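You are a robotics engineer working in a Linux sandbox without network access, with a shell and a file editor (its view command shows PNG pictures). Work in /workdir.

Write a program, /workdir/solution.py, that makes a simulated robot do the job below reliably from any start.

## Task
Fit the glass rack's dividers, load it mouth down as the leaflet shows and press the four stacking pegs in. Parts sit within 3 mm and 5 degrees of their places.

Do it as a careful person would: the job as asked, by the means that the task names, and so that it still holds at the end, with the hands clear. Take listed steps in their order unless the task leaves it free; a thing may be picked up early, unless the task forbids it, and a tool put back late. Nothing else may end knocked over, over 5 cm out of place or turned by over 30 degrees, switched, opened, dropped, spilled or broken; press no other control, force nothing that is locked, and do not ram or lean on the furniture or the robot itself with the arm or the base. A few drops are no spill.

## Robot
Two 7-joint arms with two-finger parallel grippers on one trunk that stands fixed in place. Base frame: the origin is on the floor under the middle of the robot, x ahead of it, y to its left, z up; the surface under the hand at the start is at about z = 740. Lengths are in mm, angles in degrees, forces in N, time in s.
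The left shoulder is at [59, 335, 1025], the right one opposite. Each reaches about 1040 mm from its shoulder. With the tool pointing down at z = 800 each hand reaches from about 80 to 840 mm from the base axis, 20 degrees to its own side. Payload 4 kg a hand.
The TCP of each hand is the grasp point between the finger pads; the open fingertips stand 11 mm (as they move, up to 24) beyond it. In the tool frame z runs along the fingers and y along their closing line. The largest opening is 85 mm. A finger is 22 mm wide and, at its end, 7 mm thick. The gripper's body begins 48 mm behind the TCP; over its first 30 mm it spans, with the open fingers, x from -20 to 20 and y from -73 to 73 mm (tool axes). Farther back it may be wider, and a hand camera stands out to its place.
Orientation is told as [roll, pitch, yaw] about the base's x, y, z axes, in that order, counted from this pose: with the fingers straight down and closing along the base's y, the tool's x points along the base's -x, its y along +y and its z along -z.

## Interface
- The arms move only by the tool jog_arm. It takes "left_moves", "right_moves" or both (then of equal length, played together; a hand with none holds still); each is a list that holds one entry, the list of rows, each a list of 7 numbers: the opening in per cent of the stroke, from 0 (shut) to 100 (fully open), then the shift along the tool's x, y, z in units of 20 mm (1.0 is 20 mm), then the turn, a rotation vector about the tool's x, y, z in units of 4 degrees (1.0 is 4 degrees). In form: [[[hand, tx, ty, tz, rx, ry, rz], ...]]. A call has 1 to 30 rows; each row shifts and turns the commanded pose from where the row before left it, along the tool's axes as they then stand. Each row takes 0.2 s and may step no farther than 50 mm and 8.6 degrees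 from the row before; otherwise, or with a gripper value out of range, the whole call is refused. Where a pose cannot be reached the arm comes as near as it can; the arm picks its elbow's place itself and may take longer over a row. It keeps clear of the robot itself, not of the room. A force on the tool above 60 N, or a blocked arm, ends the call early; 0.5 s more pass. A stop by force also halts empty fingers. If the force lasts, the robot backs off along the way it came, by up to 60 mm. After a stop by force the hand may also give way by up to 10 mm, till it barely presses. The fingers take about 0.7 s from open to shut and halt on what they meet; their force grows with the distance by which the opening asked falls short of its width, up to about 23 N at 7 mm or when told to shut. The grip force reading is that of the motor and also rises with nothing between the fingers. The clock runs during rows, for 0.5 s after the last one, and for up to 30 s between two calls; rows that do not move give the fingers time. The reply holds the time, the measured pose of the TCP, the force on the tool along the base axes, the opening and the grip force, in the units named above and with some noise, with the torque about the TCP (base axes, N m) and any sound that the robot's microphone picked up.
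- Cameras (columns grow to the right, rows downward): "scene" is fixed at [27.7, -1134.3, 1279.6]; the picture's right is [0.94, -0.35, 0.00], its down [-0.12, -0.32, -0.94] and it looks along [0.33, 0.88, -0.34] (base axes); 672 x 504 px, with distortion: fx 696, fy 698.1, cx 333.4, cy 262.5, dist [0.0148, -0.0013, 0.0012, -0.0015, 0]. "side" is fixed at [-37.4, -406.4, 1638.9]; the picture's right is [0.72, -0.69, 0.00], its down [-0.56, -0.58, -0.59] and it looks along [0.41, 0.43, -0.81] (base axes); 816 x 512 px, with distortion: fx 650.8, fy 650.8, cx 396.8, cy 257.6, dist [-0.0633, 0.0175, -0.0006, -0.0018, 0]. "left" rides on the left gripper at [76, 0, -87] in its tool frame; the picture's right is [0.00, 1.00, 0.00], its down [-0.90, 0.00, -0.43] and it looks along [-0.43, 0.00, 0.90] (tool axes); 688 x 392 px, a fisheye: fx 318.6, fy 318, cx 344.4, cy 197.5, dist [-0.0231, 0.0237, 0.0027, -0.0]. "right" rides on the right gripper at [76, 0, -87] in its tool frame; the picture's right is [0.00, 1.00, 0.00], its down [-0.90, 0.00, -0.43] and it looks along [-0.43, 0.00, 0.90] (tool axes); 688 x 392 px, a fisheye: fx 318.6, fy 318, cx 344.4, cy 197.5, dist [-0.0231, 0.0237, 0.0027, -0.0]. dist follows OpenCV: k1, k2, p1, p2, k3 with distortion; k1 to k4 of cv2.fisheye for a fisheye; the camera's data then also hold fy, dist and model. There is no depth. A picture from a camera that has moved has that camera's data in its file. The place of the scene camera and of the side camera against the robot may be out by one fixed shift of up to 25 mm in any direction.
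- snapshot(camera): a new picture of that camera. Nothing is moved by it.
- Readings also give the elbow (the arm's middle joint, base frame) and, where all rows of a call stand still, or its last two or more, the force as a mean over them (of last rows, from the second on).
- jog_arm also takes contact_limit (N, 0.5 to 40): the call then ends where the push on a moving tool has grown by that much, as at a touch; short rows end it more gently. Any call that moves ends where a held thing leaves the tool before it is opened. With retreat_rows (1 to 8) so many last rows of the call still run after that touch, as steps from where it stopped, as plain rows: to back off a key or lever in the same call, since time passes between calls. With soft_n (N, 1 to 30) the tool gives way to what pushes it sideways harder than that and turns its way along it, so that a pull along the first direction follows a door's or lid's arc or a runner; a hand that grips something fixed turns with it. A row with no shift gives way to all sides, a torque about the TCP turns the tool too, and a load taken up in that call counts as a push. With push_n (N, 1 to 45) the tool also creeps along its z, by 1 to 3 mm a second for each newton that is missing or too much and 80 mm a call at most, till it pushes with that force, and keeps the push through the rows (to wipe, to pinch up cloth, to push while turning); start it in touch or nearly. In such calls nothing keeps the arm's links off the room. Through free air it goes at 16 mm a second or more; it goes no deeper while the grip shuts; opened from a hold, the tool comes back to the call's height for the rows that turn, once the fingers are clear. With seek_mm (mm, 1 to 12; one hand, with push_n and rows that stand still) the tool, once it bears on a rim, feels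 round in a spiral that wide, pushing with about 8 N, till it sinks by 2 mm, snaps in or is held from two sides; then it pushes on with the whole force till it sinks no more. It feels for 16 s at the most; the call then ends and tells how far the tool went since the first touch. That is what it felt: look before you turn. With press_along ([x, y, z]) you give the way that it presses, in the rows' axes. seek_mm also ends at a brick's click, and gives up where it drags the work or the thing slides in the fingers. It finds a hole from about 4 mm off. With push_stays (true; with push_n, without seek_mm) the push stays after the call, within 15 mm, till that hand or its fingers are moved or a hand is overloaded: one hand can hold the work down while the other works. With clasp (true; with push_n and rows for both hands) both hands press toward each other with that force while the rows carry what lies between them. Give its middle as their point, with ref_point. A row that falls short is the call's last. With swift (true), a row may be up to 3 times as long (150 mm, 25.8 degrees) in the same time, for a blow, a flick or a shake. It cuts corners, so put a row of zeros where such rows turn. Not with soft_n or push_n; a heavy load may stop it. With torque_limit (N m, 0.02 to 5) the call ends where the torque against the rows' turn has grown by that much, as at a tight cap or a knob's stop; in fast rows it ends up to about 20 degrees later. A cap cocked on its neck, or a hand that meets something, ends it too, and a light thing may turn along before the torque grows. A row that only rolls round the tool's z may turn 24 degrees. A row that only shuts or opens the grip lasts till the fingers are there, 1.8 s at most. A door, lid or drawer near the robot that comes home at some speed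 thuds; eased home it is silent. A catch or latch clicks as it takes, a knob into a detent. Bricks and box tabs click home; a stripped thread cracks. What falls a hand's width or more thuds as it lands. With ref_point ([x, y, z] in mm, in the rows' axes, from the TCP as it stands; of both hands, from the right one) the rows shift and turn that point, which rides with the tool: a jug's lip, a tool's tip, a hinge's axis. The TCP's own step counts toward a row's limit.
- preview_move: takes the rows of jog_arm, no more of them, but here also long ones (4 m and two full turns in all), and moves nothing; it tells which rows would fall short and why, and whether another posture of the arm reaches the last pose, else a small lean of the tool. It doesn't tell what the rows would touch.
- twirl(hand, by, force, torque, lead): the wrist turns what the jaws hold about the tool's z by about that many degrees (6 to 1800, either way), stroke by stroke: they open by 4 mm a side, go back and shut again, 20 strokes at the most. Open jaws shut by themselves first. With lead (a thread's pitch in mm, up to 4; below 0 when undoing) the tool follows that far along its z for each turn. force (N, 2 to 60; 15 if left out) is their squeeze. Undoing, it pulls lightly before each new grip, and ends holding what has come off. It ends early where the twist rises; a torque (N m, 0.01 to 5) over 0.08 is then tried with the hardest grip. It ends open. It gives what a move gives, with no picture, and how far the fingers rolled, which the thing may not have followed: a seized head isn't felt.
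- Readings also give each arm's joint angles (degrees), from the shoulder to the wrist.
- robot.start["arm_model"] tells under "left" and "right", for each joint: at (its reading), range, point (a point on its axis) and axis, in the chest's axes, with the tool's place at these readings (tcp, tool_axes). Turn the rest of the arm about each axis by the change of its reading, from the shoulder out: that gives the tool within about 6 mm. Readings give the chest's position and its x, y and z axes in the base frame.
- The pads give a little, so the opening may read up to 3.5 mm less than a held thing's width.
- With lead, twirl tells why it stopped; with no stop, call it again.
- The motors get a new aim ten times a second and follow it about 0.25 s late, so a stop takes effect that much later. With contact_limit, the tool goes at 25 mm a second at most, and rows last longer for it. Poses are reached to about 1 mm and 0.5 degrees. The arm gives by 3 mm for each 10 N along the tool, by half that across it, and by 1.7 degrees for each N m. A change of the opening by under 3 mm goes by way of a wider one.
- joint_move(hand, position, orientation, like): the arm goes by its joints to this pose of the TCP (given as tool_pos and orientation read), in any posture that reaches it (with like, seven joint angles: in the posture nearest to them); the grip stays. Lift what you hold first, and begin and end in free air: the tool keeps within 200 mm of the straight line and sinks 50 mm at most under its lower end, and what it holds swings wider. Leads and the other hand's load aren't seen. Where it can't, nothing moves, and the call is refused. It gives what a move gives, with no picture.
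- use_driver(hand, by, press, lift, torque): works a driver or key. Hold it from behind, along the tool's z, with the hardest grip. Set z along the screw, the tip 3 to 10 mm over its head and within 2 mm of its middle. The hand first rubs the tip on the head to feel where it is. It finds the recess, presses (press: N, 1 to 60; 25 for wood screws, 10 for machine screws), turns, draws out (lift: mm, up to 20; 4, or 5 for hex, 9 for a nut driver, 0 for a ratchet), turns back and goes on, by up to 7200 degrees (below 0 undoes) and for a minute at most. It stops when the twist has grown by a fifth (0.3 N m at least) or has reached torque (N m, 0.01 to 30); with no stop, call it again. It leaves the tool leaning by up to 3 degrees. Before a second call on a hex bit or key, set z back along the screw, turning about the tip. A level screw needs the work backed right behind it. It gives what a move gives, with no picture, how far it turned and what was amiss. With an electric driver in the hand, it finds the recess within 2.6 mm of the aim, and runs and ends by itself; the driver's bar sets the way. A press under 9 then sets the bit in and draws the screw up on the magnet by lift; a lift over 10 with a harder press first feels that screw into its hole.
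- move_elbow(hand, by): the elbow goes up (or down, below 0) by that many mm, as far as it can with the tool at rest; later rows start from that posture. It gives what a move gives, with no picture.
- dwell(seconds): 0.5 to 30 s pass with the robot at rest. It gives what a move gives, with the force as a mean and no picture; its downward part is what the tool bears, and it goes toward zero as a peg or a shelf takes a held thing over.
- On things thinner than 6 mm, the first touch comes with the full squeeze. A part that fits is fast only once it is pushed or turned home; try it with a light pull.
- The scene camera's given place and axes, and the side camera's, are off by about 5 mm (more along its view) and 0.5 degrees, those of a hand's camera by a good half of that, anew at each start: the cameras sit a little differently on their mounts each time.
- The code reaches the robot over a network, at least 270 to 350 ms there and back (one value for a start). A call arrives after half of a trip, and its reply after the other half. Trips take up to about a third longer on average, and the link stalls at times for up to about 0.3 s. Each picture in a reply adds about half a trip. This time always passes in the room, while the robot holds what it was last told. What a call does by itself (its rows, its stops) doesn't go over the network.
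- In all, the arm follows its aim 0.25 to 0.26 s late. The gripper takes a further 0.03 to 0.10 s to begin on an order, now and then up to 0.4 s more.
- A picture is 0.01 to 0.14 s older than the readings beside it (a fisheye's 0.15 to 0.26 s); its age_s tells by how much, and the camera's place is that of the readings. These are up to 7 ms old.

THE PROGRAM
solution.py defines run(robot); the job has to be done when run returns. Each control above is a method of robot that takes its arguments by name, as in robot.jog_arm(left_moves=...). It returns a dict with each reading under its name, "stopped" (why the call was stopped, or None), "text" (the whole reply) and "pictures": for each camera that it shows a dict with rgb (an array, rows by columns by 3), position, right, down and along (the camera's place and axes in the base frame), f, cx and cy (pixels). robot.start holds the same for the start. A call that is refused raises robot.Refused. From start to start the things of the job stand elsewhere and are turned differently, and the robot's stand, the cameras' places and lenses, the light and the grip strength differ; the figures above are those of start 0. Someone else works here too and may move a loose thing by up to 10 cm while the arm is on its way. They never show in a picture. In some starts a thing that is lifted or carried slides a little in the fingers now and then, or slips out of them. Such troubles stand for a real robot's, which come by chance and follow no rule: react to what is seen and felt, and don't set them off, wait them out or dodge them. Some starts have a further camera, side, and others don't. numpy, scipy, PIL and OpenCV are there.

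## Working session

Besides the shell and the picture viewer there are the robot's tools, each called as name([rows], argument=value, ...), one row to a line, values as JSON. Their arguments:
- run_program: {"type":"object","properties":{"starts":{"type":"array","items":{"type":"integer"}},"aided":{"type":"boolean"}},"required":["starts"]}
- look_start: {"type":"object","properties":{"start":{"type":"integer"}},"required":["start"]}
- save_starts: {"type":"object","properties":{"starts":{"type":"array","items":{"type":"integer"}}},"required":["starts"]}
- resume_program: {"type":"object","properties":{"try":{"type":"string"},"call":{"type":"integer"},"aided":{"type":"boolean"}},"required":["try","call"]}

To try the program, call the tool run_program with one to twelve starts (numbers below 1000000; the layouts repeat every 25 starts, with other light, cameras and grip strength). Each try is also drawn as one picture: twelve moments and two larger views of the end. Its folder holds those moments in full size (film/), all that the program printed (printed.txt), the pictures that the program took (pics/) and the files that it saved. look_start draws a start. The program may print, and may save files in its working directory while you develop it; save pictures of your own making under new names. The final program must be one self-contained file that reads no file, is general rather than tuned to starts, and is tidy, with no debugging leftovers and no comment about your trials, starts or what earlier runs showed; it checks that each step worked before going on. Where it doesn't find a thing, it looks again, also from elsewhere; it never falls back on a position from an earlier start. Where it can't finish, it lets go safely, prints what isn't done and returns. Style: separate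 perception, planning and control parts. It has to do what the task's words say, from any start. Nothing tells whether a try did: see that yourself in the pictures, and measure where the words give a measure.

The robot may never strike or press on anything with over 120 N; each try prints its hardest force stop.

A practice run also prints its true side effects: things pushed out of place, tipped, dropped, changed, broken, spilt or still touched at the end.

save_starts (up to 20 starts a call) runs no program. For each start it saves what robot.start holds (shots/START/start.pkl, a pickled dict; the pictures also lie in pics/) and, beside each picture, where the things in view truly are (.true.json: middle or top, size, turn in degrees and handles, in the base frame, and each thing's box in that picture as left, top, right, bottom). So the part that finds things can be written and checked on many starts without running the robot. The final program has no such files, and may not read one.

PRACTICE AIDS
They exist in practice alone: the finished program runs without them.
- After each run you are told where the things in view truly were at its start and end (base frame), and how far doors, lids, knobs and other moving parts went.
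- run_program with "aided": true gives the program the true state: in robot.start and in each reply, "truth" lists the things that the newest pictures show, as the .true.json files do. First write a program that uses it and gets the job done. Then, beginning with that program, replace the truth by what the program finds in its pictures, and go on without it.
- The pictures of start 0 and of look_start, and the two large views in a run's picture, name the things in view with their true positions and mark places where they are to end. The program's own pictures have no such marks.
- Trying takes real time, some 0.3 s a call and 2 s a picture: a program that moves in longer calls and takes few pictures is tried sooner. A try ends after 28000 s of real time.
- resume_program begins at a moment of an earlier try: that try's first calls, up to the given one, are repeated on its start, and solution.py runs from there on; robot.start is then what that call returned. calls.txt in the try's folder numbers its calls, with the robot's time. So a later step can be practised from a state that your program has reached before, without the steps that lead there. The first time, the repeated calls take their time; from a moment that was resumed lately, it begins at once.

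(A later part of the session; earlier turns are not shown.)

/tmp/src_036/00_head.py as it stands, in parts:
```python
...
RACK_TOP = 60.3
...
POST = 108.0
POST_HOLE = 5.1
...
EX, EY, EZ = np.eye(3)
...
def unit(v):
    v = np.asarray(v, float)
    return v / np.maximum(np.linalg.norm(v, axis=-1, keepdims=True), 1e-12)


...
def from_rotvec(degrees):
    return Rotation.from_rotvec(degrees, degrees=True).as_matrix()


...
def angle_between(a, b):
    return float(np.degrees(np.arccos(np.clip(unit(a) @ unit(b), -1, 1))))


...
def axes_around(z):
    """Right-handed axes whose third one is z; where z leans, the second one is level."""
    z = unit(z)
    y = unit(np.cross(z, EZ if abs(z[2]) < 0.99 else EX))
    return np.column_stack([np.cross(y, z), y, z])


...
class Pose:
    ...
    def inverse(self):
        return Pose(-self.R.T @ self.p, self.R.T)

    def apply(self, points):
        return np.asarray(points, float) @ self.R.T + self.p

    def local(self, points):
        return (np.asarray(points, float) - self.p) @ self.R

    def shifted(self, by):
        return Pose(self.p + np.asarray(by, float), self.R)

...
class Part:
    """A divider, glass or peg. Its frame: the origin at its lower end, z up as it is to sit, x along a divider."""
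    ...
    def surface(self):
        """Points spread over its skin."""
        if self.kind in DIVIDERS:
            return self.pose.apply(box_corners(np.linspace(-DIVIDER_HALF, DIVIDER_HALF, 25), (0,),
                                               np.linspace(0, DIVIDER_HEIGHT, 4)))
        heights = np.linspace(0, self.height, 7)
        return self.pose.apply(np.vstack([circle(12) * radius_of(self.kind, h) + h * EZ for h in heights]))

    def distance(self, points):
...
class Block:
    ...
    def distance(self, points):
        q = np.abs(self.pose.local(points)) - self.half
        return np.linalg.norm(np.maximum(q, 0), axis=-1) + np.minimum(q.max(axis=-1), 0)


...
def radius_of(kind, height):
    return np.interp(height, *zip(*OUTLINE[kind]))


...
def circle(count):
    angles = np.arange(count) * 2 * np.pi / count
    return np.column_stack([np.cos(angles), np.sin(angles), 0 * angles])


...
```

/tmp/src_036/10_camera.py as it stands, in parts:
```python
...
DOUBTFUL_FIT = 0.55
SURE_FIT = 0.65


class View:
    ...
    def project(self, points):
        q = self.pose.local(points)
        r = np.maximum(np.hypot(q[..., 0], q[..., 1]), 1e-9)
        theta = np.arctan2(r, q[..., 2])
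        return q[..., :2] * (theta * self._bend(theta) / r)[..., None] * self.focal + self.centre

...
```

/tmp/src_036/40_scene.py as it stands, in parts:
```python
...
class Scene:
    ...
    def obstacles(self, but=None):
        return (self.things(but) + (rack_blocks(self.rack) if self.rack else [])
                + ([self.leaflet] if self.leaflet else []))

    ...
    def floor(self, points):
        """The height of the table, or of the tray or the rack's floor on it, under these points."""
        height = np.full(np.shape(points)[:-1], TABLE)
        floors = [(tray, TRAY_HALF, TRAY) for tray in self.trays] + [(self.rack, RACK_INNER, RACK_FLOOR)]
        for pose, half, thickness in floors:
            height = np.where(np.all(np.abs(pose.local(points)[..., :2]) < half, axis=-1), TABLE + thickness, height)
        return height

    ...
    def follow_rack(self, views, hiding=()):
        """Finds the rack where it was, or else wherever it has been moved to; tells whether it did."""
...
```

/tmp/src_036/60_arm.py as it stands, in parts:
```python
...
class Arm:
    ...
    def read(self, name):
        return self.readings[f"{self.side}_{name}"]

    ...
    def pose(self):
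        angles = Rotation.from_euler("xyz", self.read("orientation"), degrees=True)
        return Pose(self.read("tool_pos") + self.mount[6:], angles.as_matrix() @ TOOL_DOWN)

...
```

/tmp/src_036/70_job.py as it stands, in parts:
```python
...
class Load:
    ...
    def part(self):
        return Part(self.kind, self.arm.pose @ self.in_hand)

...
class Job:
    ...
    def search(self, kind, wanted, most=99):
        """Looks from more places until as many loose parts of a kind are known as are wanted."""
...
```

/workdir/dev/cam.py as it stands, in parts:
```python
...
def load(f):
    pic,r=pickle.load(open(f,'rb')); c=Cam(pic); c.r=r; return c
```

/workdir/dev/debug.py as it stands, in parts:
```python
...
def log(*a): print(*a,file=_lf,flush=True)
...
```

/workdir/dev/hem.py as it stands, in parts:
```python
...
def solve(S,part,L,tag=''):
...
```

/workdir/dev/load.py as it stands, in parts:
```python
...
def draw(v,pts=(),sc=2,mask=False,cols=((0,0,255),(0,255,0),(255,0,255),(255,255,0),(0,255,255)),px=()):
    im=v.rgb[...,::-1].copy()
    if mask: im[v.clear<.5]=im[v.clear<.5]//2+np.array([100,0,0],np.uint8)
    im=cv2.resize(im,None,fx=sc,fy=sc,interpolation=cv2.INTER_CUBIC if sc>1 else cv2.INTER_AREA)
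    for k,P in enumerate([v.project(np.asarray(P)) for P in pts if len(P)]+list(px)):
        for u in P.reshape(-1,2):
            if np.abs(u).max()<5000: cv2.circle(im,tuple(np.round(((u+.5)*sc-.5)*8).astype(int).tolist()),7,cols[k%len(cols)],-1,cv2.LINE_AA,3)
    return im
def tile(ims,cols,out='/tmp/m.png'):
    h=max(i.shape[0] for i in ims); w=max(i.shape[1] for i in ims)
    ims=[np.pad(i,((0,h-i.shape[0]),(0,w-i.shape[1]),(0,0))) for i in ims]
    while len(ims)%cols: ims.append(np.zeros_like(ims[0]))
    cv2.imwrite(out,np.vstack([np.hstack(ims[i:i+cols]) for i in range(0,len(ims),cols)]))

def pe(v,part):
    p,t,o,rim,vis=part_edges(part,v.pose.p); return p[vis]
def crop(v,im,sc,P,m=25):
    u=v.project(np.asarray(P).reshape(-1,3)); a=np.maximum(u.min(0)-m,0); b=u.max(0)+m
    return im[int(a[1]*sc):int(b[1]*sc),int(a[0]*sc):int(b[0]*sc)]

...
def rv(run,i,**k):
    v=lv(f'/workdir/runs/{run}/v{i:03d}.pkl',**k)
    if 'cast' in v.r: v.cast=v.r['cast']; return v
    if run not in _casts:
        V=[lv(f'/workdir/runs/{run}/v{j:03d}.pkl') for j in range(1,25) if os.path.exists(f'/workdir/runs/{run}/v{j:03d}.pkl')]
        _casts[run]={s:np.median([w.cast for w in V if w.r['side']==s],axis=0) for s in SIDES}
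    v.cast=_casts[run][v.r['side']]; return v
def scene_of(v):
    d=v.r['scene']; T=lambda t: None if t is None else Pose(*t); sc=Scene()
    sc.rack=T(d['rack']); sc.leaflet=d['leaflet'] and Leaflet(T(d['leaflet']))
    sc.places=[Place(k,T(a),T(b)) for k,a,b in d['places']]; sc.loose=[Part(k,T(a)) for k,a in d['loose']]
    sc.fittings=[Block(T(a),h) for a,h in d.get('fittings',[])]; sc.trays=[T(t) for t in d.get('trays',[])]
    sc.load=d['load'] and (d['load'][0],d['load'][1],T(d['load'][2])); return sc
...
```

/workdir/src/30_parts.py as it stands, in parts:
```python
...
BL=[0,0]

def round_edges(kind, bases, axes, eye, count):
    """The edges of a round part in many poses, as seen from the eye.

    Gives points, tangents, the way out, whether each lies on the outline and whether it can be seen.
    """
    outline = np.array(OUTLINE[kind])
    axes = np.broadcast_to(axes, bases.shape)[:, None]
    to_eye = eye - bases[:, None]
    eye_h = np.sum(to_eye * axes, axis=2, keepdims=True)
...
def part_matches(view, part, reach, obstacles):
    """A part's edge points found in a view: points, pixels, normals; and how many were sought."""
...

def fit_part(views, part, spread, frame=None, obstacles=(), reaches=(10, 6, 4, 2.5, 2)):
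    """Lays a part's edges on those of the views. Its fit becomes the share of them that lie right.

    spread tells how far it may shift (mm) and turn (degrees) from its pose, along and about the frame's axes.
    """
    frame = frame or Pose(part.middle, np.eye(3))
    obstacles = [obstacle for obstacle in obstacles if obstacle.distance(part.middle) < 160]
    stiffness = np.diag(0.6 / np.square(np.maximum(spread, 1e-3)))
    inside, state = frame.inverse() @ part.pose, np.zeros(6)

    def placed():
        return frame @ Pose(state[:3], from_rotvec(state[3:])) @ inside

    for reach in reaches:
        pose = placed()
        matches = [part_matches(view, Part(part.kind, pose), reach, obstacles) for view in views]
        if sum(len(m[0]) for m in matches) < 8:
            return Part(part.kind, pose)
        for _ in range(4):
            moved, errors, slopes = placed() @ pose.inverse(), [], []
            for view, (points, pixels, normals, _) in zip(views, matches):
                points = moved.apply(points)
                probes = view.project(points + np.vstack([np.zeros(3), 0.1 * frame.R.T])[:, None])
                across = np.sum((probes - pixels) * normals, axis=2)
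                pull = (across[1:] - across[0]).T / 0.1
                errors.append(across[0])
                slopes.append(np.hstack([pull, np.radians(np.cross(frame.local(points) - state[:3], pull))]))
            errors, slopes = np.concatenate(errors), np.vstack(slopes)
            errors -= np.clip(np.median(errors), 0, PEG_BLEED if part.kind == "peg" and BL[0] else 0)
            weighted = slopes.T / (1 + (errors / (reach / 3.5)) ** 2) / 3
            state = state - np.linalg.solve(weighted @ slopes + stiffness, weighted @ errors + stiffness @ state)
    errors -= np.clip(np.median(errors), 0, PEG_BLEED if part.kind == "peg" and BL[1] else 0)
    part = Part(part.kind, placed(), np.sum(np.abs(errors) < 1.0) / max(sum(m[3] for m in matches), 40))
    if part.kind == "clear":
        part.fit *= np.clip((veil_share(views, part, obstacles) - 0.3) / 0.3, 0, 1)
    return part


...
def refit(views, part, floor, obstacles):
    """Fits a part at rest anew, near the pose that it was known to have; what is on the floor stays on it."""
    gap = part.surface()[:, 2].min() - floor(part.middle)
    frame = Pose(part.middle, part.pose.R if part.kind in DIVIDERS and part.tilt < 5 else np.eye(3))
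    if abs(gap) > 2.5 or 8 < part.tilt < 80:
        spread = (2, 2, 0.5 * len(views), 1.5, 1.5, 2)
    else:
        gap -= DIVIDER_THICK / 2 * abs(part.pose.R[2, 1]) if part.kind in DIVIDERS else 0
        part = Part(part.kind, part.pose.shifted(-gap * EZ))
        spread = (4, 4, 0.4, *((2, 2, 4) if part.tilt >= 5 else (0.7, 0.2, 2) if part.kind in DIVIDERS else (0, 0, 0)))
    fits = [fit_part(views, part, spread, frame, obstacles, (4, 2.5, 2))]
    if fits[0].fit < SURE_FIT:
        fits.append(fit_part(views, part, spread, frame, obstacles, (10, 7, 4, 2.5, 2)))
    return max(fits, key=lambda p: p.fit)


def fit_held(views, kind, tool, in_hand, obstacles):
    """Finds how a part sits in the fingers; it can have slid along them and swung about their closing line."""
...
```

```bash
cd /workdir; cat > /tmp/b3.py <<'E'
exec(open('/workdir/dev/load.py').read())
import re
vec=lambda s:np.array(s.split(),float)
cases=[]
for f in sorted(glob.glob('/workdir/runs/0[23][356]*_start*/log.txt')):
    run=f.split('/')[-2]; L=open(f).read().split('\n')
    if not os.path.exists(f'/workdir/runs/{run}/v030.pkl'): continue
    for n,l in enumerate(L):
        if re.match(r'\s+INHAND peg',l):
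            nxt=[]
            for x in L[n+2:n+16]:
                if 'look' in x: break
                nxt.append(x)
            if not any('snap' in x for x in nxt): continue
            J=[re.match(r'\s+#\d+ \w t[\d.]+ n\d+ \[(.*?)\] e \[(.*?)\] \[(.*?)\] F \[(.*?)\] w ([\d.]+)',x) for x in nxt]
            J=[(vec(m[1]),vec(m[2]),vec(m[4]),float(m[5]),x) for m,x in zip(J,nxt) if m]
            k=next(i for i,j in enumerate(J) if 'contact_limit' in j[4])
            aim=J[k][0]-J[k][1]
            last=[j for j in J if j[3]<22][-1]
            seek=[j for j in J if 'seek_mm' in j[4]]
            vs=[int(re.match(r'\s+look v(\d+)',x)[1]) for x in L[n-12:n] if 'look v' in x][-2:]
            cases.append((run,vs,aim,J[k][0],seek[0][0] if seek else J[k][0],last[0],bool(seek)))
pickle.dump(cases,open('/tmp/pegcases.pkl','wb')); print(len(cases))
for run,vs,aim,first,entered,last,seek in cases:
    V=[rv(run,i) for i in vs]; S=scene_of(V[1]); side,kind,ih=S.load
    tool=V[0].tool if V[0].r['side']==side else V[1].tool
    lean=np.degrees(np.arctan2(ih.R[0,2],-ih.R[2,2]))
    if abs(lean)<20 and not seek: continue
    out=[]
    for bl in ([0,0],[1,0]):
        BL[:]=bl; out.append(fit_held(V,kind,tool,ih,S.obstacles()))
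    d=tool.R@(out[1].pose.p-out[0].pose.p)
    y=unit(tool.R[:,1]*[1,1,0]); x=np.cross(y,EZ); F=np.array([x,y])
    print('%-13s %s lean %4.0f seek %d'%(run,side[0],lean,seek),'first',F@(first-aim),'entered',F@(entered-aim),'last',F@(last-aim),'variant',-F@d,'fit %.2f %.2f'%(out[0].fit,out[1].fit),flush=True)
E
timeout 560 python3 /tmp/b3.py | sort -k4 -n
```

```text
025_start202  l lean  -60 seek 0 first [-0.02  0.32] entered [-0.02  0.32] last [-0.91  0.46] variant [ 0.9  -0.08] fit 0.71 0.66
033_start118  l lean  -60 seek 0 first [0.42 0.44] entered [0.42 0.44] last [-0.86 -0.75] variant [ 0.03 -0.  ] fit 0.81 0.81
033_start143  l lean  -60 seek 1 first [0.68 0.87] entered [-4.89  1.81] last [-3.27  1.37] variant [ 0.04 -0.  ] fit 0.69 0.68
033_start68   l lean  -60 seek 1 first [0.46 0.53] entered [-2.62 -0.92] last [-1.08 -2.04] variant [ 1.   -0.03] fit 0.58 0.57
033_start69   l lean  -60 seek 0 first [1.41 0.13] entered [1.41 0.13] last [ 1.13 -0.15] variant [-0.05 -0.08] fit 0.64 0.71
035_start193  l lean  -60 seek 1 first [ 0.06 -1.36] entered [-3.36  0.55] last [-1.8 -0. ] variant [ 0.19 -0.01] fit 0.56 0.57
035_start243  l lean  -60 seek 0 first [-0.14 -0.03] entered [-0.14 -0.03] last [ 2.65 -1.24] variant [ 1.14 -0.03] fit 0.62 0.65
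035_start268  l lean  -60 seek 0 first [-1.16  0.06] entered [-1.16  0.06] last [-1.86 -0.08] variant [ 0.02 -0.  ] fit 0.77 0.77
035_start43   l lean  -60 seek 1 first [-0.61  0.52] entered [-6.5   1.75] last [-5.45  1.9 ] variant [ 1.98 -0.02] fit 0.65 0.69
035_start94   l lean  -60 seek 1 first [-0.1   0.17] entered [-3.34 -0.38] last [-2.37 -0.07] variant [-0.24  0.01] fit 0.75 0.75
035_start97   l lean  -60 seek 0 first [ 0.56 -0.42] entered [ 0.56 -0.42] last [-0.24 -0.32] variant [ 0.9  -0.02] fit 0.67 0.65
036_start168  l lean  -60 seek 1 first [-0.61  0.16] entered [-5.86  0.34] last [-4.88  0.19] variant [ 6.13 -0.06] fit 0.77 0.64
036_start302  l lean  -60 seek 0 first [1.05 0.19] entered [1.05 0.19] last [ 0.58 -0.  ] variant [ 1.16 -0.19] fit 0.71 0.92
033_start73   l lean  -45 seek 0 first [-0.05  0.19] entered [-0.05  0.19] last [ 0.48 -0.71] variant [-0.01 -0.01] fit 0.70 0.81
035_start98   l lean  -45 seek 0 first [-0.07  0.29] entered [-0.07  0.29] last [-0.65  0.15] variant [ 0.17 -0.  ] fit 0.88 0.91
025_start204  l lean  -31 seek 0 first [1.16 0.93] entered [1.16 0.93] last [0.91 0.42] variant [0.95 0.  ] fit 0.73 0.75
025_start211  l lean  -30 seek 0 first [-0.73  0.01] entered [-0.73  0.01] last [-0.92  0.06] variant [0.27 0.  ] fit 0.95 0.98
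033_start93   l lean  -30 seek 0 first [0.4  0.09] entered [0.4  0.09] last [ 1.83 -0.31] variant [ 1.22 -0.01] fit 0.83 0.85
035_start218  l lean  -30 seek 0 first [1.02 0.64] entered [1.02 0.64] last [0.49 0.36] variant [ 0.86 -0.01] fit 0.73 0.69
036_start300  l lean  -30 seek 1 first [0.3  0.95] entered [ 1.88 -0.74] last [ 1.88 -0.74] variant [0.51 0.03] fit 0.77 0.73
036_start304  l lean  -30 seek 0 first [-0.22  0.03] entered [-0.22  0.03] last [ 0.49 -0.46] variant [ 0.32 -0.02] fit 0.82 0.90
035_start193  l lean   -0 seek 1 first [ 0.53 -1.24] entered [0.67 1.36] last [0.45 1.01] variant [ 0.28 -0.01] fit 0.47 0.50
227
025_start200  l lean   30 seek 0 first [1.77 0.15] entered [1.77 0.15] last [1.39 0.  ] variant [2.24 0.21] fit 0.66 0.69
026_start215  l lean   30 seek 0 first [1.43 0.68] entered [1.43 0.68] last [1.18 1.05] variant [0.99 0.05] fit 0.68 0.53
033_start118  l lean   30 seek 1 first [-0.19 -0.47] entered [ 1.18 -8.71] last [ 0.57 -8.54] variant [-0.66 -0.25] fit 0.70 0.78
033_start143  l lean   30 seek 1 first [-0.55 -0.48] entered [ 1.52 -1.33] last [ 0.89 -1.4 ] variant [ 3.47 -0.09] fit 0.81 0.53
033_start68   l lean   30 seek 1 first [-0.7   0.57] entered [ 1.56 -5.16] last [ 1.18 -5.39] variant [ 1.82 -0.2 ] fit 0.57 0.57
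033_start73   l lean   30 seek 1 first [-0.2   0.36] entered [ 0.56 -3.2 ] last [-0.   -3.04] variant [ 2.82 -0.1 ] fit 0.83 0.42
033_start74   l lean   30 seek 0 first [0.24 0.14] entered [0.24 0.14] last [-0.05 -0.19] variant [ 0.23 -0.06] fit 0.49 0.62
035_start193  l lean   30 seek 0 first [-0.14 -0.75] entered [-0.14 -0.75] last [-0.2  -0.83] variant [ 0.6  -0.06] fit 0.55 0.62
035_start243  l lean   30 seek 0 first [0.99 0.79] entered [0.99 0.79] last [-0.03  0.5 ] variant [ 3.27 -0.18] fit 0.67 0.73
035_start43   l lean   30 seek 0 first [ 0.22 -0.02] entered [ 0.22 -0.02] last [-0.74 -0.59] variant [ 0.66 -0.03] fit 0.27 0.50
035_start98   l lean   30 seek 0 first [ 0.12 -0.71] entered [ 0.12 -0.71] last [ 0.13 -0.57] variant [ 0.29 -0.06] fit 0.62 0.66
035_start99   l lean   30 seek 0 first [ 0.23 -1.09] entered [ 0.23 -1.09] last [-0.01 -1.24] variant [ 0.17 -0.01] fit 0.57 0.60
036_start168  l lean   30 seek 1 first [-1.19 -0.18] entered [ 2.24 -1.7 ] last [ 2.07 -1.59] variant [-0.02 -0.03] fit 0.50 0.66
035_start268  l lean   31 seek 0 first [ 0.75 -0.5 ] entered [ 0.75 -0.5 ] last [-0.53 -0.25] variant [1.1 0.1] fit 0.91 0.51
025_start205  l lean   45 seek 0 first [-0.12 -1.27] entered [-0.12 -1.27] last [ 0.02 -1.13] variant [-0.68 -0.02] fit 0.40 0.45
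036_start305  l lean   45 seek 0 first [-0.07 -0.21] entered [-0.07 -0.21] last [-2.05 -0.11] variant [-0.68  0.02] fit 0.42 0.47
036_start300  l lean   60 seek 0 first [0.89 0.03] entered [0.89 0.03] last [ 1.17 -0.1 ] variant [-0.06 -0.  ] fit 0.50 0.50
025_start210  l lean   75 seek 1 first [ 2.36 -0.27] entered [3.75 0.26] last [4.1  0.34] variant [-0.5 -0. ] fit 0.72 0.70
025_start204  l lean   90 seek 0 first [1.01 0.52] entered [1.01 0.52] last [-0.04  0.31] variant [-1.05  0.11] fit 0.81 0.88
033_start72   l lean   90 seek 1 first [0.75 1.71] entered [0.16 0.38] last [0.28 0.57] variant [-0.03  0.01] fit 0.75 0.75
033_start73   l lean   90 seek 0 first [-0.3   0.01] entered [-0.3   0.01] last [-0.9  -0.18] variant [-0.07 -0.  ] fit 0.85 0.85
035_start97   l lean   90 seek 0 first [-0.26  0.33] entered [-0.26  0.33] last [-0.08  0.21] variant [-0.   -0.01] fit 0.81 0.81
036_start302  r lean   90 seek 0 first [-0.4  -0.09] entered [-0.4  -0.09] last [0.31 0.39] variant [0.01 0.01] fit 0.65 0.65
036_start304  l lean   90 seek 0 first [-1.   -0.09] entered [-1.   -0.09] last [-0.75  0.53] variant [-0.36  0.01] fit 0.57 0.58
```

```bash
cd /workdir; cat > /tmp/b4.py <<'E'
exec(open('/workdir/dev/load.py').read())
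ims=[]
for run,vs in (('036_start302',[114,115]),('036_start168',[102,103]),('035_start43',[111,112]),('033_start118',None)):
    if vs is None: vs=[c[1] for c in pickle.load(open('/tmp/pegcases.pkl','rb')) if c[0]==run and c[-1]][0]
    V=[rv(run,i) for i in vs]; S=scene_of(V[1]); side,kind,ih=S.load
    tool=V[0].tool if V[0].r['side']==side else V[1].tool
    S.follow_rack(V,[Part(kind,tool@ih)])
    h=fit_held(V,kind,tool,ih,S.obstacles()); P=Part(kind,tool@h.pose); P0=Part(kind,tool@ih)
    post=min((S.rack.apply([x,y,RACK_TOP]) for x in (POST,-POST) for y in (POST,-POST)),key=lambda p:np.linalg.norm(p-P.pose.p))
    hole=circle(16)*POST_HOLE+post
    print(run,P.pose.p-post,P.tilt,h.fit,P0.pose.p-post)
    for v in V:
        sc=5; im=draw(v,[pe(v,P)[::2],hole],sc=sc); ims.append(cv2.resize(crop(v,im,sc,np.vstack([P.surface(),hole]),12),(460,460)))
tile(ims,4)
E
python3 /tmp/b4.py
```

```text
036_start302 [ 0.86  1.11 16.57] 0.7747492187451247 0.6774193548387096 [-0.78  0.2  15.64]
036_start168 [ 7.4   1.71 16.94] 9.170837028303712 0.7735849056603774 [ 2.95 -1.47 15.63]
035_start43 [-0.96 -0.59 15.25] 2.9557599733045468 0.65 [-2.1  -0.57 15.28]
033_start118 [-1.84  3.95 17.37] 2.260105442110577 0.7021276595744681 [-0.68  1.95 16.03]
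```

View /tmp/m.png

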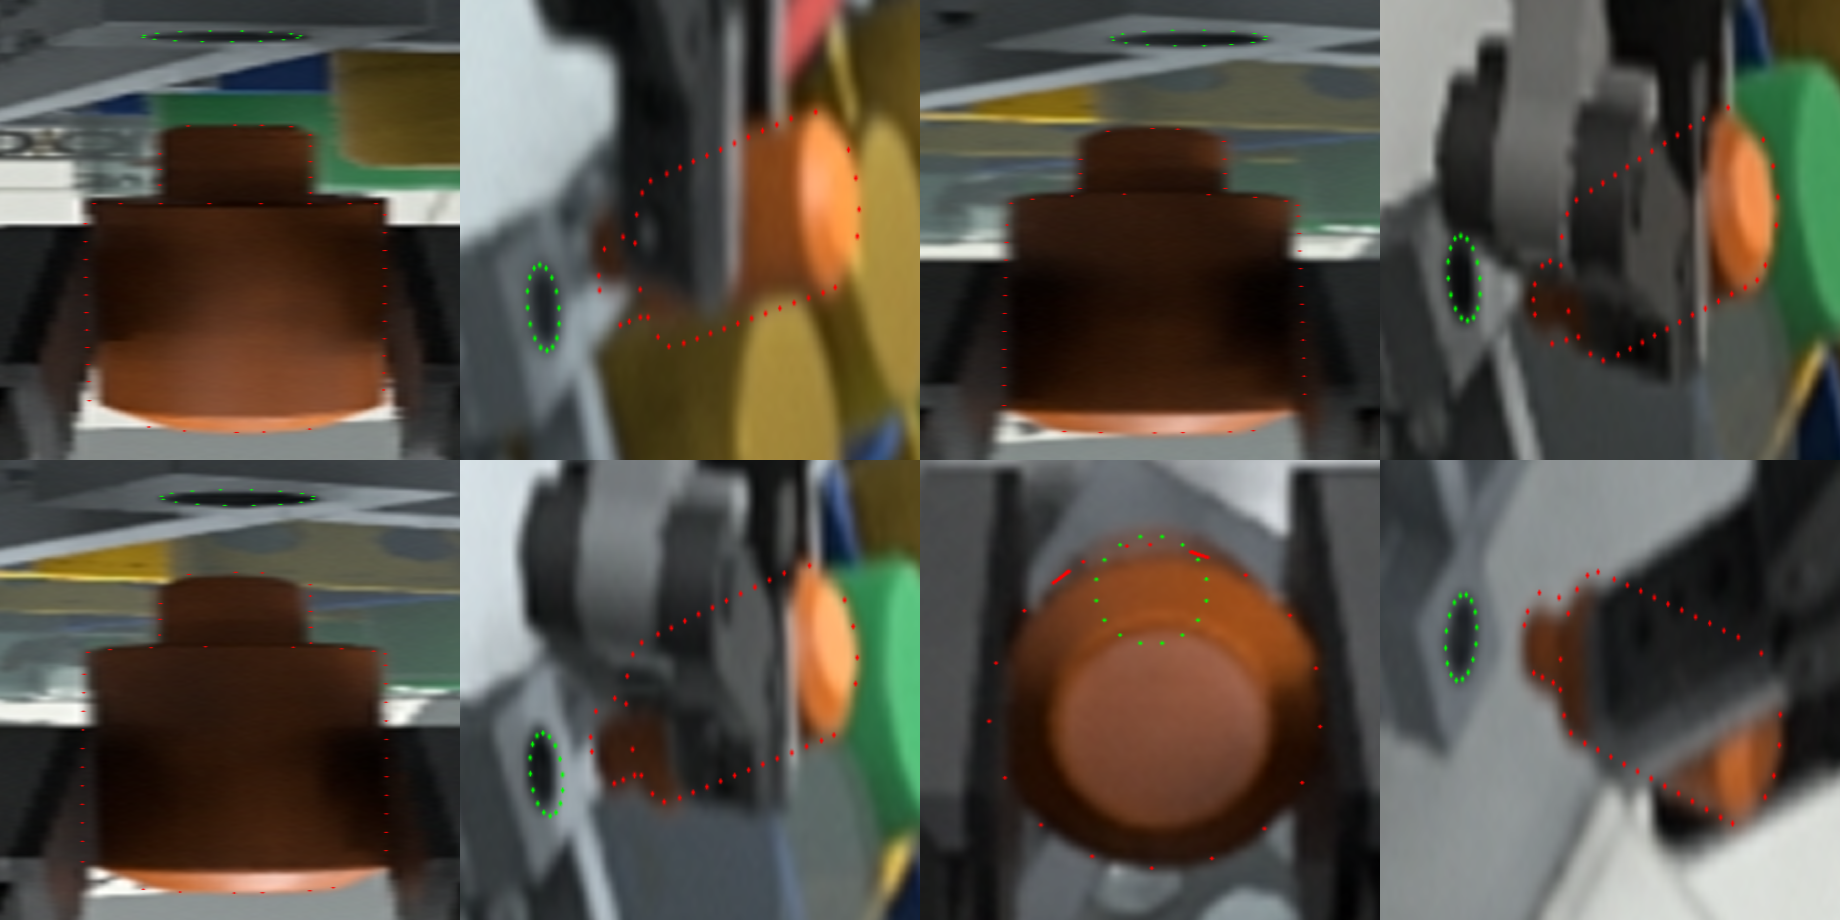

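```bash
cd /workdir; cp /tmp/src_036/30_parts.py src/30_parts.py; python3 - <<'E'
p='src/30_parts.py'; s=open(p).read()
old=s[s.index("def fit_part("):s.index("    part = Part(part.kind, placed(), np.sum(np.abs(errors) < 1.0)")]
new='''def fit_part(views, part, spread, frame=None, obstacles=(), reaches=(10, 6, 4, 2.5, 2)):
    """Lays a part's edges on those of the views. Its fit becomes the share of them that lie right.

    spread tells how far it may shift (mm) and turn (degrees) from its pose, along and about the frame's axes.
    Blur makes a small peg look thinner than it is; by how many pixels is fitted along for each view.
    """
    frame = frame or Pose(part.middle, np.eye(3))
    obstacles = [obstacle for obstacle in obstacles if obstacle.distance(part.middle) < 160]
    thinning = [TH[0] if part.kind == "peg" else 0.0] * len(views)
    stiffness = np.diag(0.6 / np.square(np.maximum([*spread, *thinning], 1e-3)))
    inside, state = frame.inverse() @ part.pose, np.zeros(6 + len(views))

    def placed():
        return frame @ Pose(state[:3], from_rotvec(state[3:6])) @ inside

    for reach in reaches:
        pose = placed()
        matches = [part_matches(view, Part(part.kind, pose), reach, obstacles) for view in views]
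        if sum(len(m[0]) for m in matches) < 8:
            return Part(part.kind, pose)
        for _ in range(4):
            moved, errors, slopes = placed() @ pose.inverse(), [], []
            for view, own, (points, pixels, normals, _) in zip(views, np.eye(len(views)), matches):
                points = moved.apply(points)
                probes = view.project(points + np.vstack([np.zeros(3), 0.1 * frame.R.T])[:, None])
                across = np.sum((probes - pixels) * normals, axis=2)
                pull = (across[1:] - across[0]).T / 0.1
                swing = np.radians(np.cross(frame.local(points) - state[:3], pull))
                errors.append(across[0] - own @ state[6:])
                slopes.append(np.hstack([pull, swing, np.tile(-own, (len(points), 1))]))
            errors, slopes = np.concatenate(errors), np.vstack(slopes)
            weighted = slopes.T / (1 + (errors / (reach / 3.5)) ** 2) / 3
            state = state - np.linalg.solve(weighted @ slopes + stiffness, weighted @ errors + stiffness @ state)
            state[6:] = np.clip(state[6:], TH[1], TH[2])
    TH[3]=state[6:]
'''
s=s.replace(old,new).replace("def round_edges(","TH=[1.5,-0.5,1.5,0]\n\n\ndef round_edges(",1)
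s=s.replace('''    gap = part.surface()[:, 2].min() - floor(part.middle)
    frame =''','''    if part.kind == "peg" and abs(part.tilt - 90) < 10:
        axis = unit(part.axis * [1, 1, 0])
        middle = np.append(part.middle[:2], floor(part.middle) + radius_of("peg", part.height / 2))
        level = Part("peg", Pose(middle - axis * part.height / 2, axes_around(axis)))
        level = fit_part(views, level, (4, 4, 0.4, 0, 0, 4), None, obstacles, (6, 4, 2.5, 2))
        if level.fit > SURE_PEG_FIT:
            return level
    gap = part.surface()[:, 2].min() - floor(part.middle)
    frame =''')
open(p,'w').write(s)
p='src/10_camera.py'; s=open(p).read()
s=s.replace("SURE_FIT = 0.65\n","SURE_FIT = 0.65\nSURE_PEG_FIT = 0.75\n") if "SURE_PEG" not in s else s
open(p,'w').write(s)
E
cat > /tmp/b5.py <<'E'
exec(open('/workdir/dev/load.py').read())
import re
def rivals(S,V,part):
    return [o for find in (find_standing, find_lying) for o in find(V, part.kind, part.middle, 30.0, S.floor, S.obstacles(but=part))]
for l in open('/tmp/a11_before.txt'):
    run,v,kind=l.split()[:3]
    if kind!='peg': continue
    L=open(f'/workdir/runs/{run}/log.txt').read().split('\n')
    n=next(i for i,x in enumerate(L) if 'look v'+v in x)
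    m=next(re.match(r'(?:RELAY )?PLAN \w+ (\w+) at \[(.*?)\] tilt (\d+)',x) for x in L[n::-1] if 'PLAN' in x)
    out=run+' '+v
    V=[rv(run,int(v))]; S=scene_of(V[0]); c=np.array(m[2].split(),float)
    p=min(S.loose,key=lambda p:np.linalg.norm(p.middle-c)); t0=p.tilt; s=S.refit(V,p); th=TH[3]; p.pose=s.pose; R=rivals(S,V,p)
    out+=' || t%.0f>%.0f f%.2f th%s: '%(t0,p.tilt,s.fit,th)+' '.join('t%.0f d%.0f a%.0f f%.2f;'%(o.tilt,np.linalg.norm(o.middle-p.middle),angle_between(o.axis,p.axis),o.fit) for o in sorted(R,key=lambda o:-o.fit)[:2])
    print(out,flush=True)
E
python3 /tmp/b5.py
```

```text
025_start200 109 || t0>0 f0.83 th[0.77]: t0 d0 a0 f0.83; t90 d18 a90 f0.19;
025_start202 097 || t92>92 f0.00 th[-0.31]: t90 d12 a9 f0.32;
025_start202 109 || t90>90 f0.88 th[0.99]: t89 d0 a1 f0.89; t0 d27 a90 f0.62;
025_start203 110 || t0>0 f1.00 th[0.73]: t0 d0 a0 f1.00; t90 d29 a90 f0.34;
025_start204 101 || t92>90 f0.92 th[1.19]: t88 d0 a2 f0.94; t0 d19 a90 f0.14;
025_start204 107 || t0>0 f1.00 th[0.91]: t0 d0 a0 f1.00; t89 d21 a89 f0.39;
025_start206 109 || t0>0 f0.87 th[0.62]: t0 d0 a0 f0.88; t90 d20 a90 f0.20;
026_start214 115 || t0>0 f0.84 th[0.7]: t0 d0 a0 f0.84; t90 d20 a90 f0.19;
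026_start215 103 || t0>0 f0.95 th[0.63]: t0 d0 a0 f0.93; t90 d21 a90 f0.39;
026_start216 121 || t0>0 f0.87 th[0.81]: t0 d0 a0 f0.88; t90 d21 a90 f0.17;
026_start239 121 || t0>0 f0.92 th[0.67]: t0 d0 a0 f0.93; t91 d20 a91 f0.18;
026_start240 115 || t0>0 f0.86 th[0.69]: t0 d0 a0 f0.84; t90 d29 a90 f0.19;
033_start118 097 || t95>90 f0.90 th[0.91]: t89 d0 a1 f0.93; t0 d27 a90 f0.53;
033_start118 115 || t0>0 f0.93 th[0.77]: t0 d0 a0 f0.93; t90 d20 a90 f0.23;
033_start143 109 || t94>90 f0.91 th[1.07]: t89 d0 a1 f0.93; t0 d27 a90 f0.57;
033_start143 127 || t0>0 f0.86 th[0.83]: t0 d0 a0 f0.86; t90 d20 a90 f0.21;
033_start18 108 || t95>90 f0.91 th[1.17]: t90 d0 a0 f0.91; t0 d27 a90 f0.53;
033_start18 109 || t87>90 f0.79 th[1.16]: t88 d0 a2 f0.81; t0 d18 a90 f0.49;
033_start18 128 || t0>0 f0.17 th[-0.5]: t89 d26 a89 f0.81;
033_start18 129 || t87>90 f0.90 th[1.05]: t89 d0 a1 f0.92; t0 d18 a90 f0.29;
033_start68 106 || t95>90 f0.89 th[0.86]: t89 d0 a1 f0.92; t0 d27 a90 f0.57;
033_start68 124 || t0>0 f0.86 th[0.75]: t0 d0 a0 f0.86; t90 d20 a90 f0.24;
033_start69 107 || t97>90 f0.94 th[1.2]: t88 d0 a2 f0.94; t0 d25 a90 f0.33;
033_start69 108 || t1>1 f0.93 th[1.05]: t0 d0 a1 f0.91; t90 d21 a90 f0.38;
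033_start69 144 || t88>90 f0.83 th[1.08]: t88 d0 a2 f0.89; t0 d26 a90 f0.61;
033_start73 097 || t91>90 f0.90 th[0.81]: t88 d0 a2 f0.91; t0 d28 a90 f0.21;
033_start73 103 || t92>90 f0.96 th[0.95]: t88 d0 a2 f0.97; t90 d20 a180 f0.41;
033_start73 115 || t0>0 f0.88 th[0.83]: t0 d0 a0 f0.88; t90 d22 a90 f0.19;
033_start74 131 || t0>0 f0.84 th[0.88]: t0 d0 a0 f0.84; t90 d21 a90 f0.20;
033_start93 103 || t95>90 f0.92 th[1.17]: t89 d0 a1 f0.92; t0 d27 a90 f0.49;
035_start193 100 || t94>90 f0.94 th[0.75]: t88 d0 a2 f0.94; t0 d27 a90 f0.50;
035_start218 102 || t95>90 f0.89 th[1.18]: t89 d0 a1 f0.90; t0 d26 a90 f0.51;
035_start243 112 || t94>90 f0.91 th[0.81]: t89 d0 a1 f0.91; t0 d27 a90 f0.57;
035_start243 130 || t0>0 f0.91 th[0.67]: t0 d0 a0 f0.91; t90 d20 a90 f0.21;
035_start268 102 || t93>90 f0.90 th[0.69]: t89 d0 a1 f0.91; t0 d27 a90 f0.54;
035_start43 109 || t94>90 f0.93 th[0.89]: t89 d0 a1 f0.94; t0 d27 a90 f0.58;
035_start94 103 || t96>90 f0.97 th[1.04]: t89 d0 a1 f0.97; t0 d28 a90 f0.39;
035_start97 100 || t91>90 f0.92 th[1.19]: t90 d0 a0 f0.92; t0 d19 a90 f0.25;
035_start97 118 || t0>0 f0.11 th[0.14]: t92 d34 a92 f0.90; t0 d28 a0 f0.24;
035_start97 119 || t95>90 f0.90 th[1.42]: t90 d0 a0 f0.90; t0 d27 a90 f0.34;
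035_start98 097 || t91>90 f0.88 th[0.76]: t91 d0 a1 f0.89;
035_start98 124 || t0>0 f0.91 th[0.67]: t0 d0 a0 f0.92; t90 d21 a90 f0.21;
036_start168 100 || t95>90 f0.92 th[1.02]: t89 d0 a1 f0.93; t0 d27 a90 f0.43;
036_start302 103 || t90>91 f0.52 th[-0.5]: t0 d31 a91 f0.91; t90 d11 a173 f0.50;
036_start304 097 || t93>90 f0.91 th[0.66]: t88 d0 a3 f0.91; t0 d20 a90 f0.18;
036_start304 098 || t92>90 f0.87 th[0.76]: t89 d0 a1 f0.88; t0 d26 a90 f0.28;
036_start306 109 || t0>0 f0.88 th[0.59]: t0 d0 a0 f0.88; t90 d22 a90 f0.18;
```

```bash
cd /workdir; diff -r /tmp/src_036 src
```

```text
diff -r /tmp/src_036/10_camera.py src/10_camera.py
12a13
> SURE_PEG_FIT = 0.75
diff -r /tmp/src_036/30_parts.py src/30_parts.py
4a5,7
> TH=[1.5,-0.5,1.5,0]
> 
> 
97a101
>     Blur makes a small peg look thinner than it is; by how many pixels is fitted along for each view.
101,102c105,107
<     stiffness = np.diag(0.6 / np.square(np.maximum(spread, 1e-3)))
<     inside, state = frame.inverse() @ part.pose, np.zeros(6)
---
>     thinning = [TH[0] if part.kind == "peg" else 0.0] * len(views)
>     stiffness = np.diag(0.6 / np.square(np.maximum([*spread, *thinning], 1e-3)))
>     inside, state = frame.inverse() @ part.pose, np.zeros(6 + len(views))
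105c110
<         return frame @ Pose(state[:3], from_rotvec(state[3:])) @ inside
---
>         return frame @ Pose(state[:3], from_rotvec(state[3:6])) @ inside
114c119
<             for view, (points, pixels, normals, _) in zip(views, matches):
---
>             for view, own, (points, pixels, normals, _) in zip(views, np.eye(len(views)), matches):
119,120c124,126
<                 errors.append(across[0])
<                 slopes.append(np.hstack([pull, np.radians(np.cross(frame.local(points) - state[:3], pull))]))
---
>                 swing = np.radians(np.cross(frame.local(points) - state[:3], pull))
>                 errors.append(across[0] - own @ state[6:])
>                 slopes.append(np.hstack([pull, swing, np.tile(-own, (len(points), 1))]))
123a130,131
>             state[6:] = np.clip(state[6:], TH[1], TH[2])
>     TH[3]=state[6:]
346a355,361
>     if part.kind == "peg" and abs(part.tilt - 90) < 10:
>         axis = unit(part.axis * [1, 1, 0])
>         middle = np.append(part.middle[:2], floor(part.middle) + radius_of("peg", part.height / 2))
>         level = Part("peg", Pose(middle - axis * part.height / 2, axes_around(axis)))
>         level = fit_part(views, level, (4, 4, 0.4, 0, 0, 4), None, obstacles, (6, 4, 2.5, 2))
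>         if level.fit > SURE_PEG_FIT:
>             return level
```

```bash
cd /workdir; cat > /tmp/b6.py <<'E'
exec(open('/workdir/dev/load.py').read())
import re
vec=lambda s:np.array(s.split(),float)
out=[]
for run,vs,aim,first,entered,last,seek in pickle.load(open('/tmp/pegcases.pkl','rb')):
    if run[:3] not in ('033','035','036'): continue
    L=open(f'/workdir/runs/{run}/log.txt').read().split('\n')
    n=next(i for i,x in enumerate(L) if 'look v%03d'%vs[0] in x)
    h=next(i for i in range(n,0,-1) if L[i].startswith('HELD'))
    if any('INHAND' in x for x in L[h:n]): continue
    plan=next(L[i] for i in range(h,0,-1) if 'PLAN' in L[i])
    if ' skew 0 ' not in plan: continue
    hv=[int(re.match(r'\s+look v(\d+)',x)[1]) for x in L[h-14:h] if 'look v' in x][-2:]
    H=[rv(run,i) for i in hv]; S0=scene_of(H[1]); c=vec(re.search(r' at \[(.*?)\]',plan)[1])
    p=min(S0.loose,key=lambda p:np.linalg.norm(p.middle-c))
    TH[0]=0; SURE_PEG_FIT=2; old=S0.refit(H,p); TH[0]=1.5; SURE_PEG_FIT=0.75; new=S0.refit(H,p)
    V=[rv(run,i) for i in vs]; S=scene_of(V[1]); side,kind,ih=S.load
    tool=V[0].tool if V[0].r['side']==side else V[1].tool
    ih2=ih@old.pose.inverse()@new.pose; ih2=ih2.shifted(-Part(kind,ih2).middle[1]*EY)
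    out.append((run,vs,side,tool,ih,ih2,seek,last-aim,p.tilt,new.fit))
pickle.dump([(a,b,c,(d.p,d.R),(e.p,e.R),(f.p,f.R),*r) for a,b,c,d,e,f,*r in out],open('/tmp/pegcases2.pkl','wb')); print(len(out))
E
timeout 560 python3 /tmp/b6.py
cat > /tmp/b7.py <<'E'
exec(open('/workdir/dev/load.py').read())
rows=[]
for run,vs,side,tool,ih,ih2,seek,err,tilt,fit in pickle.load(open('/tmp/pegcases2.pkl','rb')):
    tool,ih,ih2=Pose(*tool),Pose(*ih),Pose(*ih2)
    V=[rv(run,i) for i in vs]; S=scene_of(V[1])
    lean=np.degrees(np.arctan2(ih.R[0,2],-ih.R[2,2]))
    y=unit(tool.R[:,1]*[1,1,0]); x=np.cross(y,EZ); ref=tool.apply(ih2.p); r=[lean,seek,x@(tool.apply(ih.p)-ref)]
    TH[:3]=0,0,0; h=fit_held(V,'peg',tool,ih,S.obstacles()); r+=[x@(tool.apply(h.pose.p)-ref),h.fit]
    r+=[r[-2]-x@err]
    for th in ((1.5,-0.5,1.5),(3,-2,3)):
        TH[:3]=th; h=fit_held(V,'peg',tool,ih2,S.obstacles()); r+=[x@(tool.apply(h.pose.p)-ref),h.fit]
    rows.append(r)
    if abs(lean)>20 or abs(r[-2])>1.5: print('%-13s'%run,np.array(r),TH[3],'%.2f'%fit,flush=True)
rows=np.array(rows); u=rows[np.abs(rows[:,0])<20]; print(np.percentile(u,[0,5,25,50,75,95,100],axis=0))
E
echo "lean seek | oldpre | oldheld fit | felt | new1 fit | new2 fit   (pin x relative to the new pre-grip estimate)"; timeout 500 python3 /tmp/b7.py
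```

```text
122
lean seek | oldpre | oldheld fit | felt | new1 fit | new2 fit   (pin x relative to the new pre-grip estimate)
033_start118  [29.9   1.   -0.14  2.16  0.7   1.6  11.41  0.82  2.12  0.71] [0.05 0.83] 0.95
033_start143  [30.    1.   -0.24  3.16  0.81  2.27  0.09  0.59  0.05  0.5 ] [0.84 0.  ] 0.86
033_start68   [-0.    0.    0.28  0.56  0.76  0.09  1.2   0.76  1.57  0.78] [-0.79  0.15] 0.98
033_start68   [30.    1.   -0.05  1.72  0.57  0.54  0.28  0.7   0.17  0.7 ] [0.53 1.19] 0.88
033_start69   [-0.03  0.    0.2   0.85  0.74  0.78  1.35  0.83  1.54  0.83] [-0.44  0.54] 0.95
033_start69   [-60.26   0.     1.63   2.99   0.64   1.86   1.83   0.65   1.81   0.64] [0.42 0.01] 0.81
033_start72   [90.29  1.   -0.08 -0.16  0.75 -0.44 -0.01  0.75  0.02  0.75] [0.28 0.03] 0.88
033_start73   [90.3   0.   -0.94  1.31  0.85  2.21  1.31  0.89  1.31  0.89] [0.12 0.3 ] 0.90
033_start73   [29.9   1.   -0.13  3.01  0.85  3.01  2.96  0.85  2.55  0.78] [-0.06  0.35] 0.87
033_start74   [29.9   0.   -0.07 -0.83  0.49 -0.78 -0.76  0.52 -0.7   0.56] [1.1 0. ] 0.88
033_start93   [-30.1    0.     0.48   1.67   0.83  -0.17   1.04   0.85   0.78   0.91] [0.37 1.59] 0.92
035_start193  [30.2   0.   -0.09  0.64  0.55  0.84  0.31  0.62  0.21  0.62] [0.23 0.  ] 0.95
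035_start218  [-30.     0.     0.45   1.9    0.75   1.42   1.16   0.68   0.64   0.74] [0.39 1.3 ] 0.93
035_start243  [30.3   0.   -0.05  3.53  0.67  3.56  0.19  0.71  0.09  0.67] [1.06 0.84] 0.94
035_start268  [30.6   0.   -0.06  2.28  0.91  2.8   2.15  0.9   2.16  0.9 ] [0.05 0.57] 0.94
035_start43   [30.    0.   -0.05  0.39  0.27  1.13  0.17  0.5   0.1   0.5 ] [-0.11  1.18] 0.92
035_start94   [-59.65   1.    -5.64  -3.65   0.75  -1.28  -0.22   0.81  -0.22   0.81] [0.04 1.3 ] 0.86
035_start97   [90.32  0.   -0.67  0.17  0.81  0.25  0.23  0.78  0.22  0.78] [-0.25 -0.19] 0.86
035_start97   [-60.14   0.    -4.06  -0.56   0.67  -0.32  -0.28   0.81  -0.44   0.81] [ 0.45 -0.43] 0.84
035_start98   [-44.81   0.     1.46  -0.1    0.88   0.55  -1.03   0.97  -0.97   0.97] [0.12 0.67] 0.90
035_start98   [30.2   0.   -0.04  3.77  0.62  3.64  1.6   0.38  1.61  0.39] [-0.36  0.37] 0.92
035_start99   [30.2   0.   -0.07  1.14  0.57  1.15  1.32  0.62  1.36  0.62] [-1.78  0.  ] 0.95
036_start168  [30.    1.   -0.03  1.02  0.5  -1.05  1.14  0.77  2.15  0.71] [0.22 0.66] 0.93
036_start300  [59.78  0.    0.06  0.38  0.5  -0.78  0.18  0.5   0.05  0.5 ] [-0.39  0.  ] 0.93
036_start300  [-30.     1.    -0.15   0.51   0.77  -1.38   0.57   0.84   0.51   0.84] [-0.19  0.92] 0.95
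036_start302  [-60.35   0.     1.2    3.59   0.71   3.01   2.75   0.8    2.65   0.83] [0.37 0.  ] 0.92
036_start302  [90.32  0.   -0.68  0.48  0.65  0.17  0.52  0.65  0.35  0.65] [ 0.38 -0.94] 0.91
036_start304  [-0.1   0.    0.22  0.28  0.47 -0.14  1.32  0.6   1.78  0.6 ] [1.13 0.  ] 1.00
036_start304  [-30.1    0.     0.04   0.09   0.82  -0.4   -0.07   0.84  -0.12   0.84] [-0.02  0.43] 0.98
036_start305  [ 45.1    0.    -0.16  -0.33   0.42   1.72 -12.64   0.66 -12.55   0.69] [-0.04 -1.82] 0.91
[[-14.9    0.    -0.11  -0.66   0.28  -1.43  -1.6    0.35  -1.46   0.35]
 [ -0.4    0.    -0.05  -0.45   0.37  -0.69  -0.63   0.45  -0.7    0.44]
 [ -0.1    0.     0.05  -0.13   0.54  -0.08  -0.31   0.57  -0.42   0.57]
 [ -0.     0.     0.19   0.11   0.62   0.31  -0.02   0.65  -0.08   0.65]
 [  0.1    0.     0.28   0.43   0.7    0.77   0.37   0.73   0.42   0.72]
 [  4.78   0.     0.4    0.72   0.83   1.35   1.08   0.87   1.08   0.87]
 [ 15.1    1.     0.69   1.2    0.9    2.68   1.35   0.93   1.78   0.91]]
```

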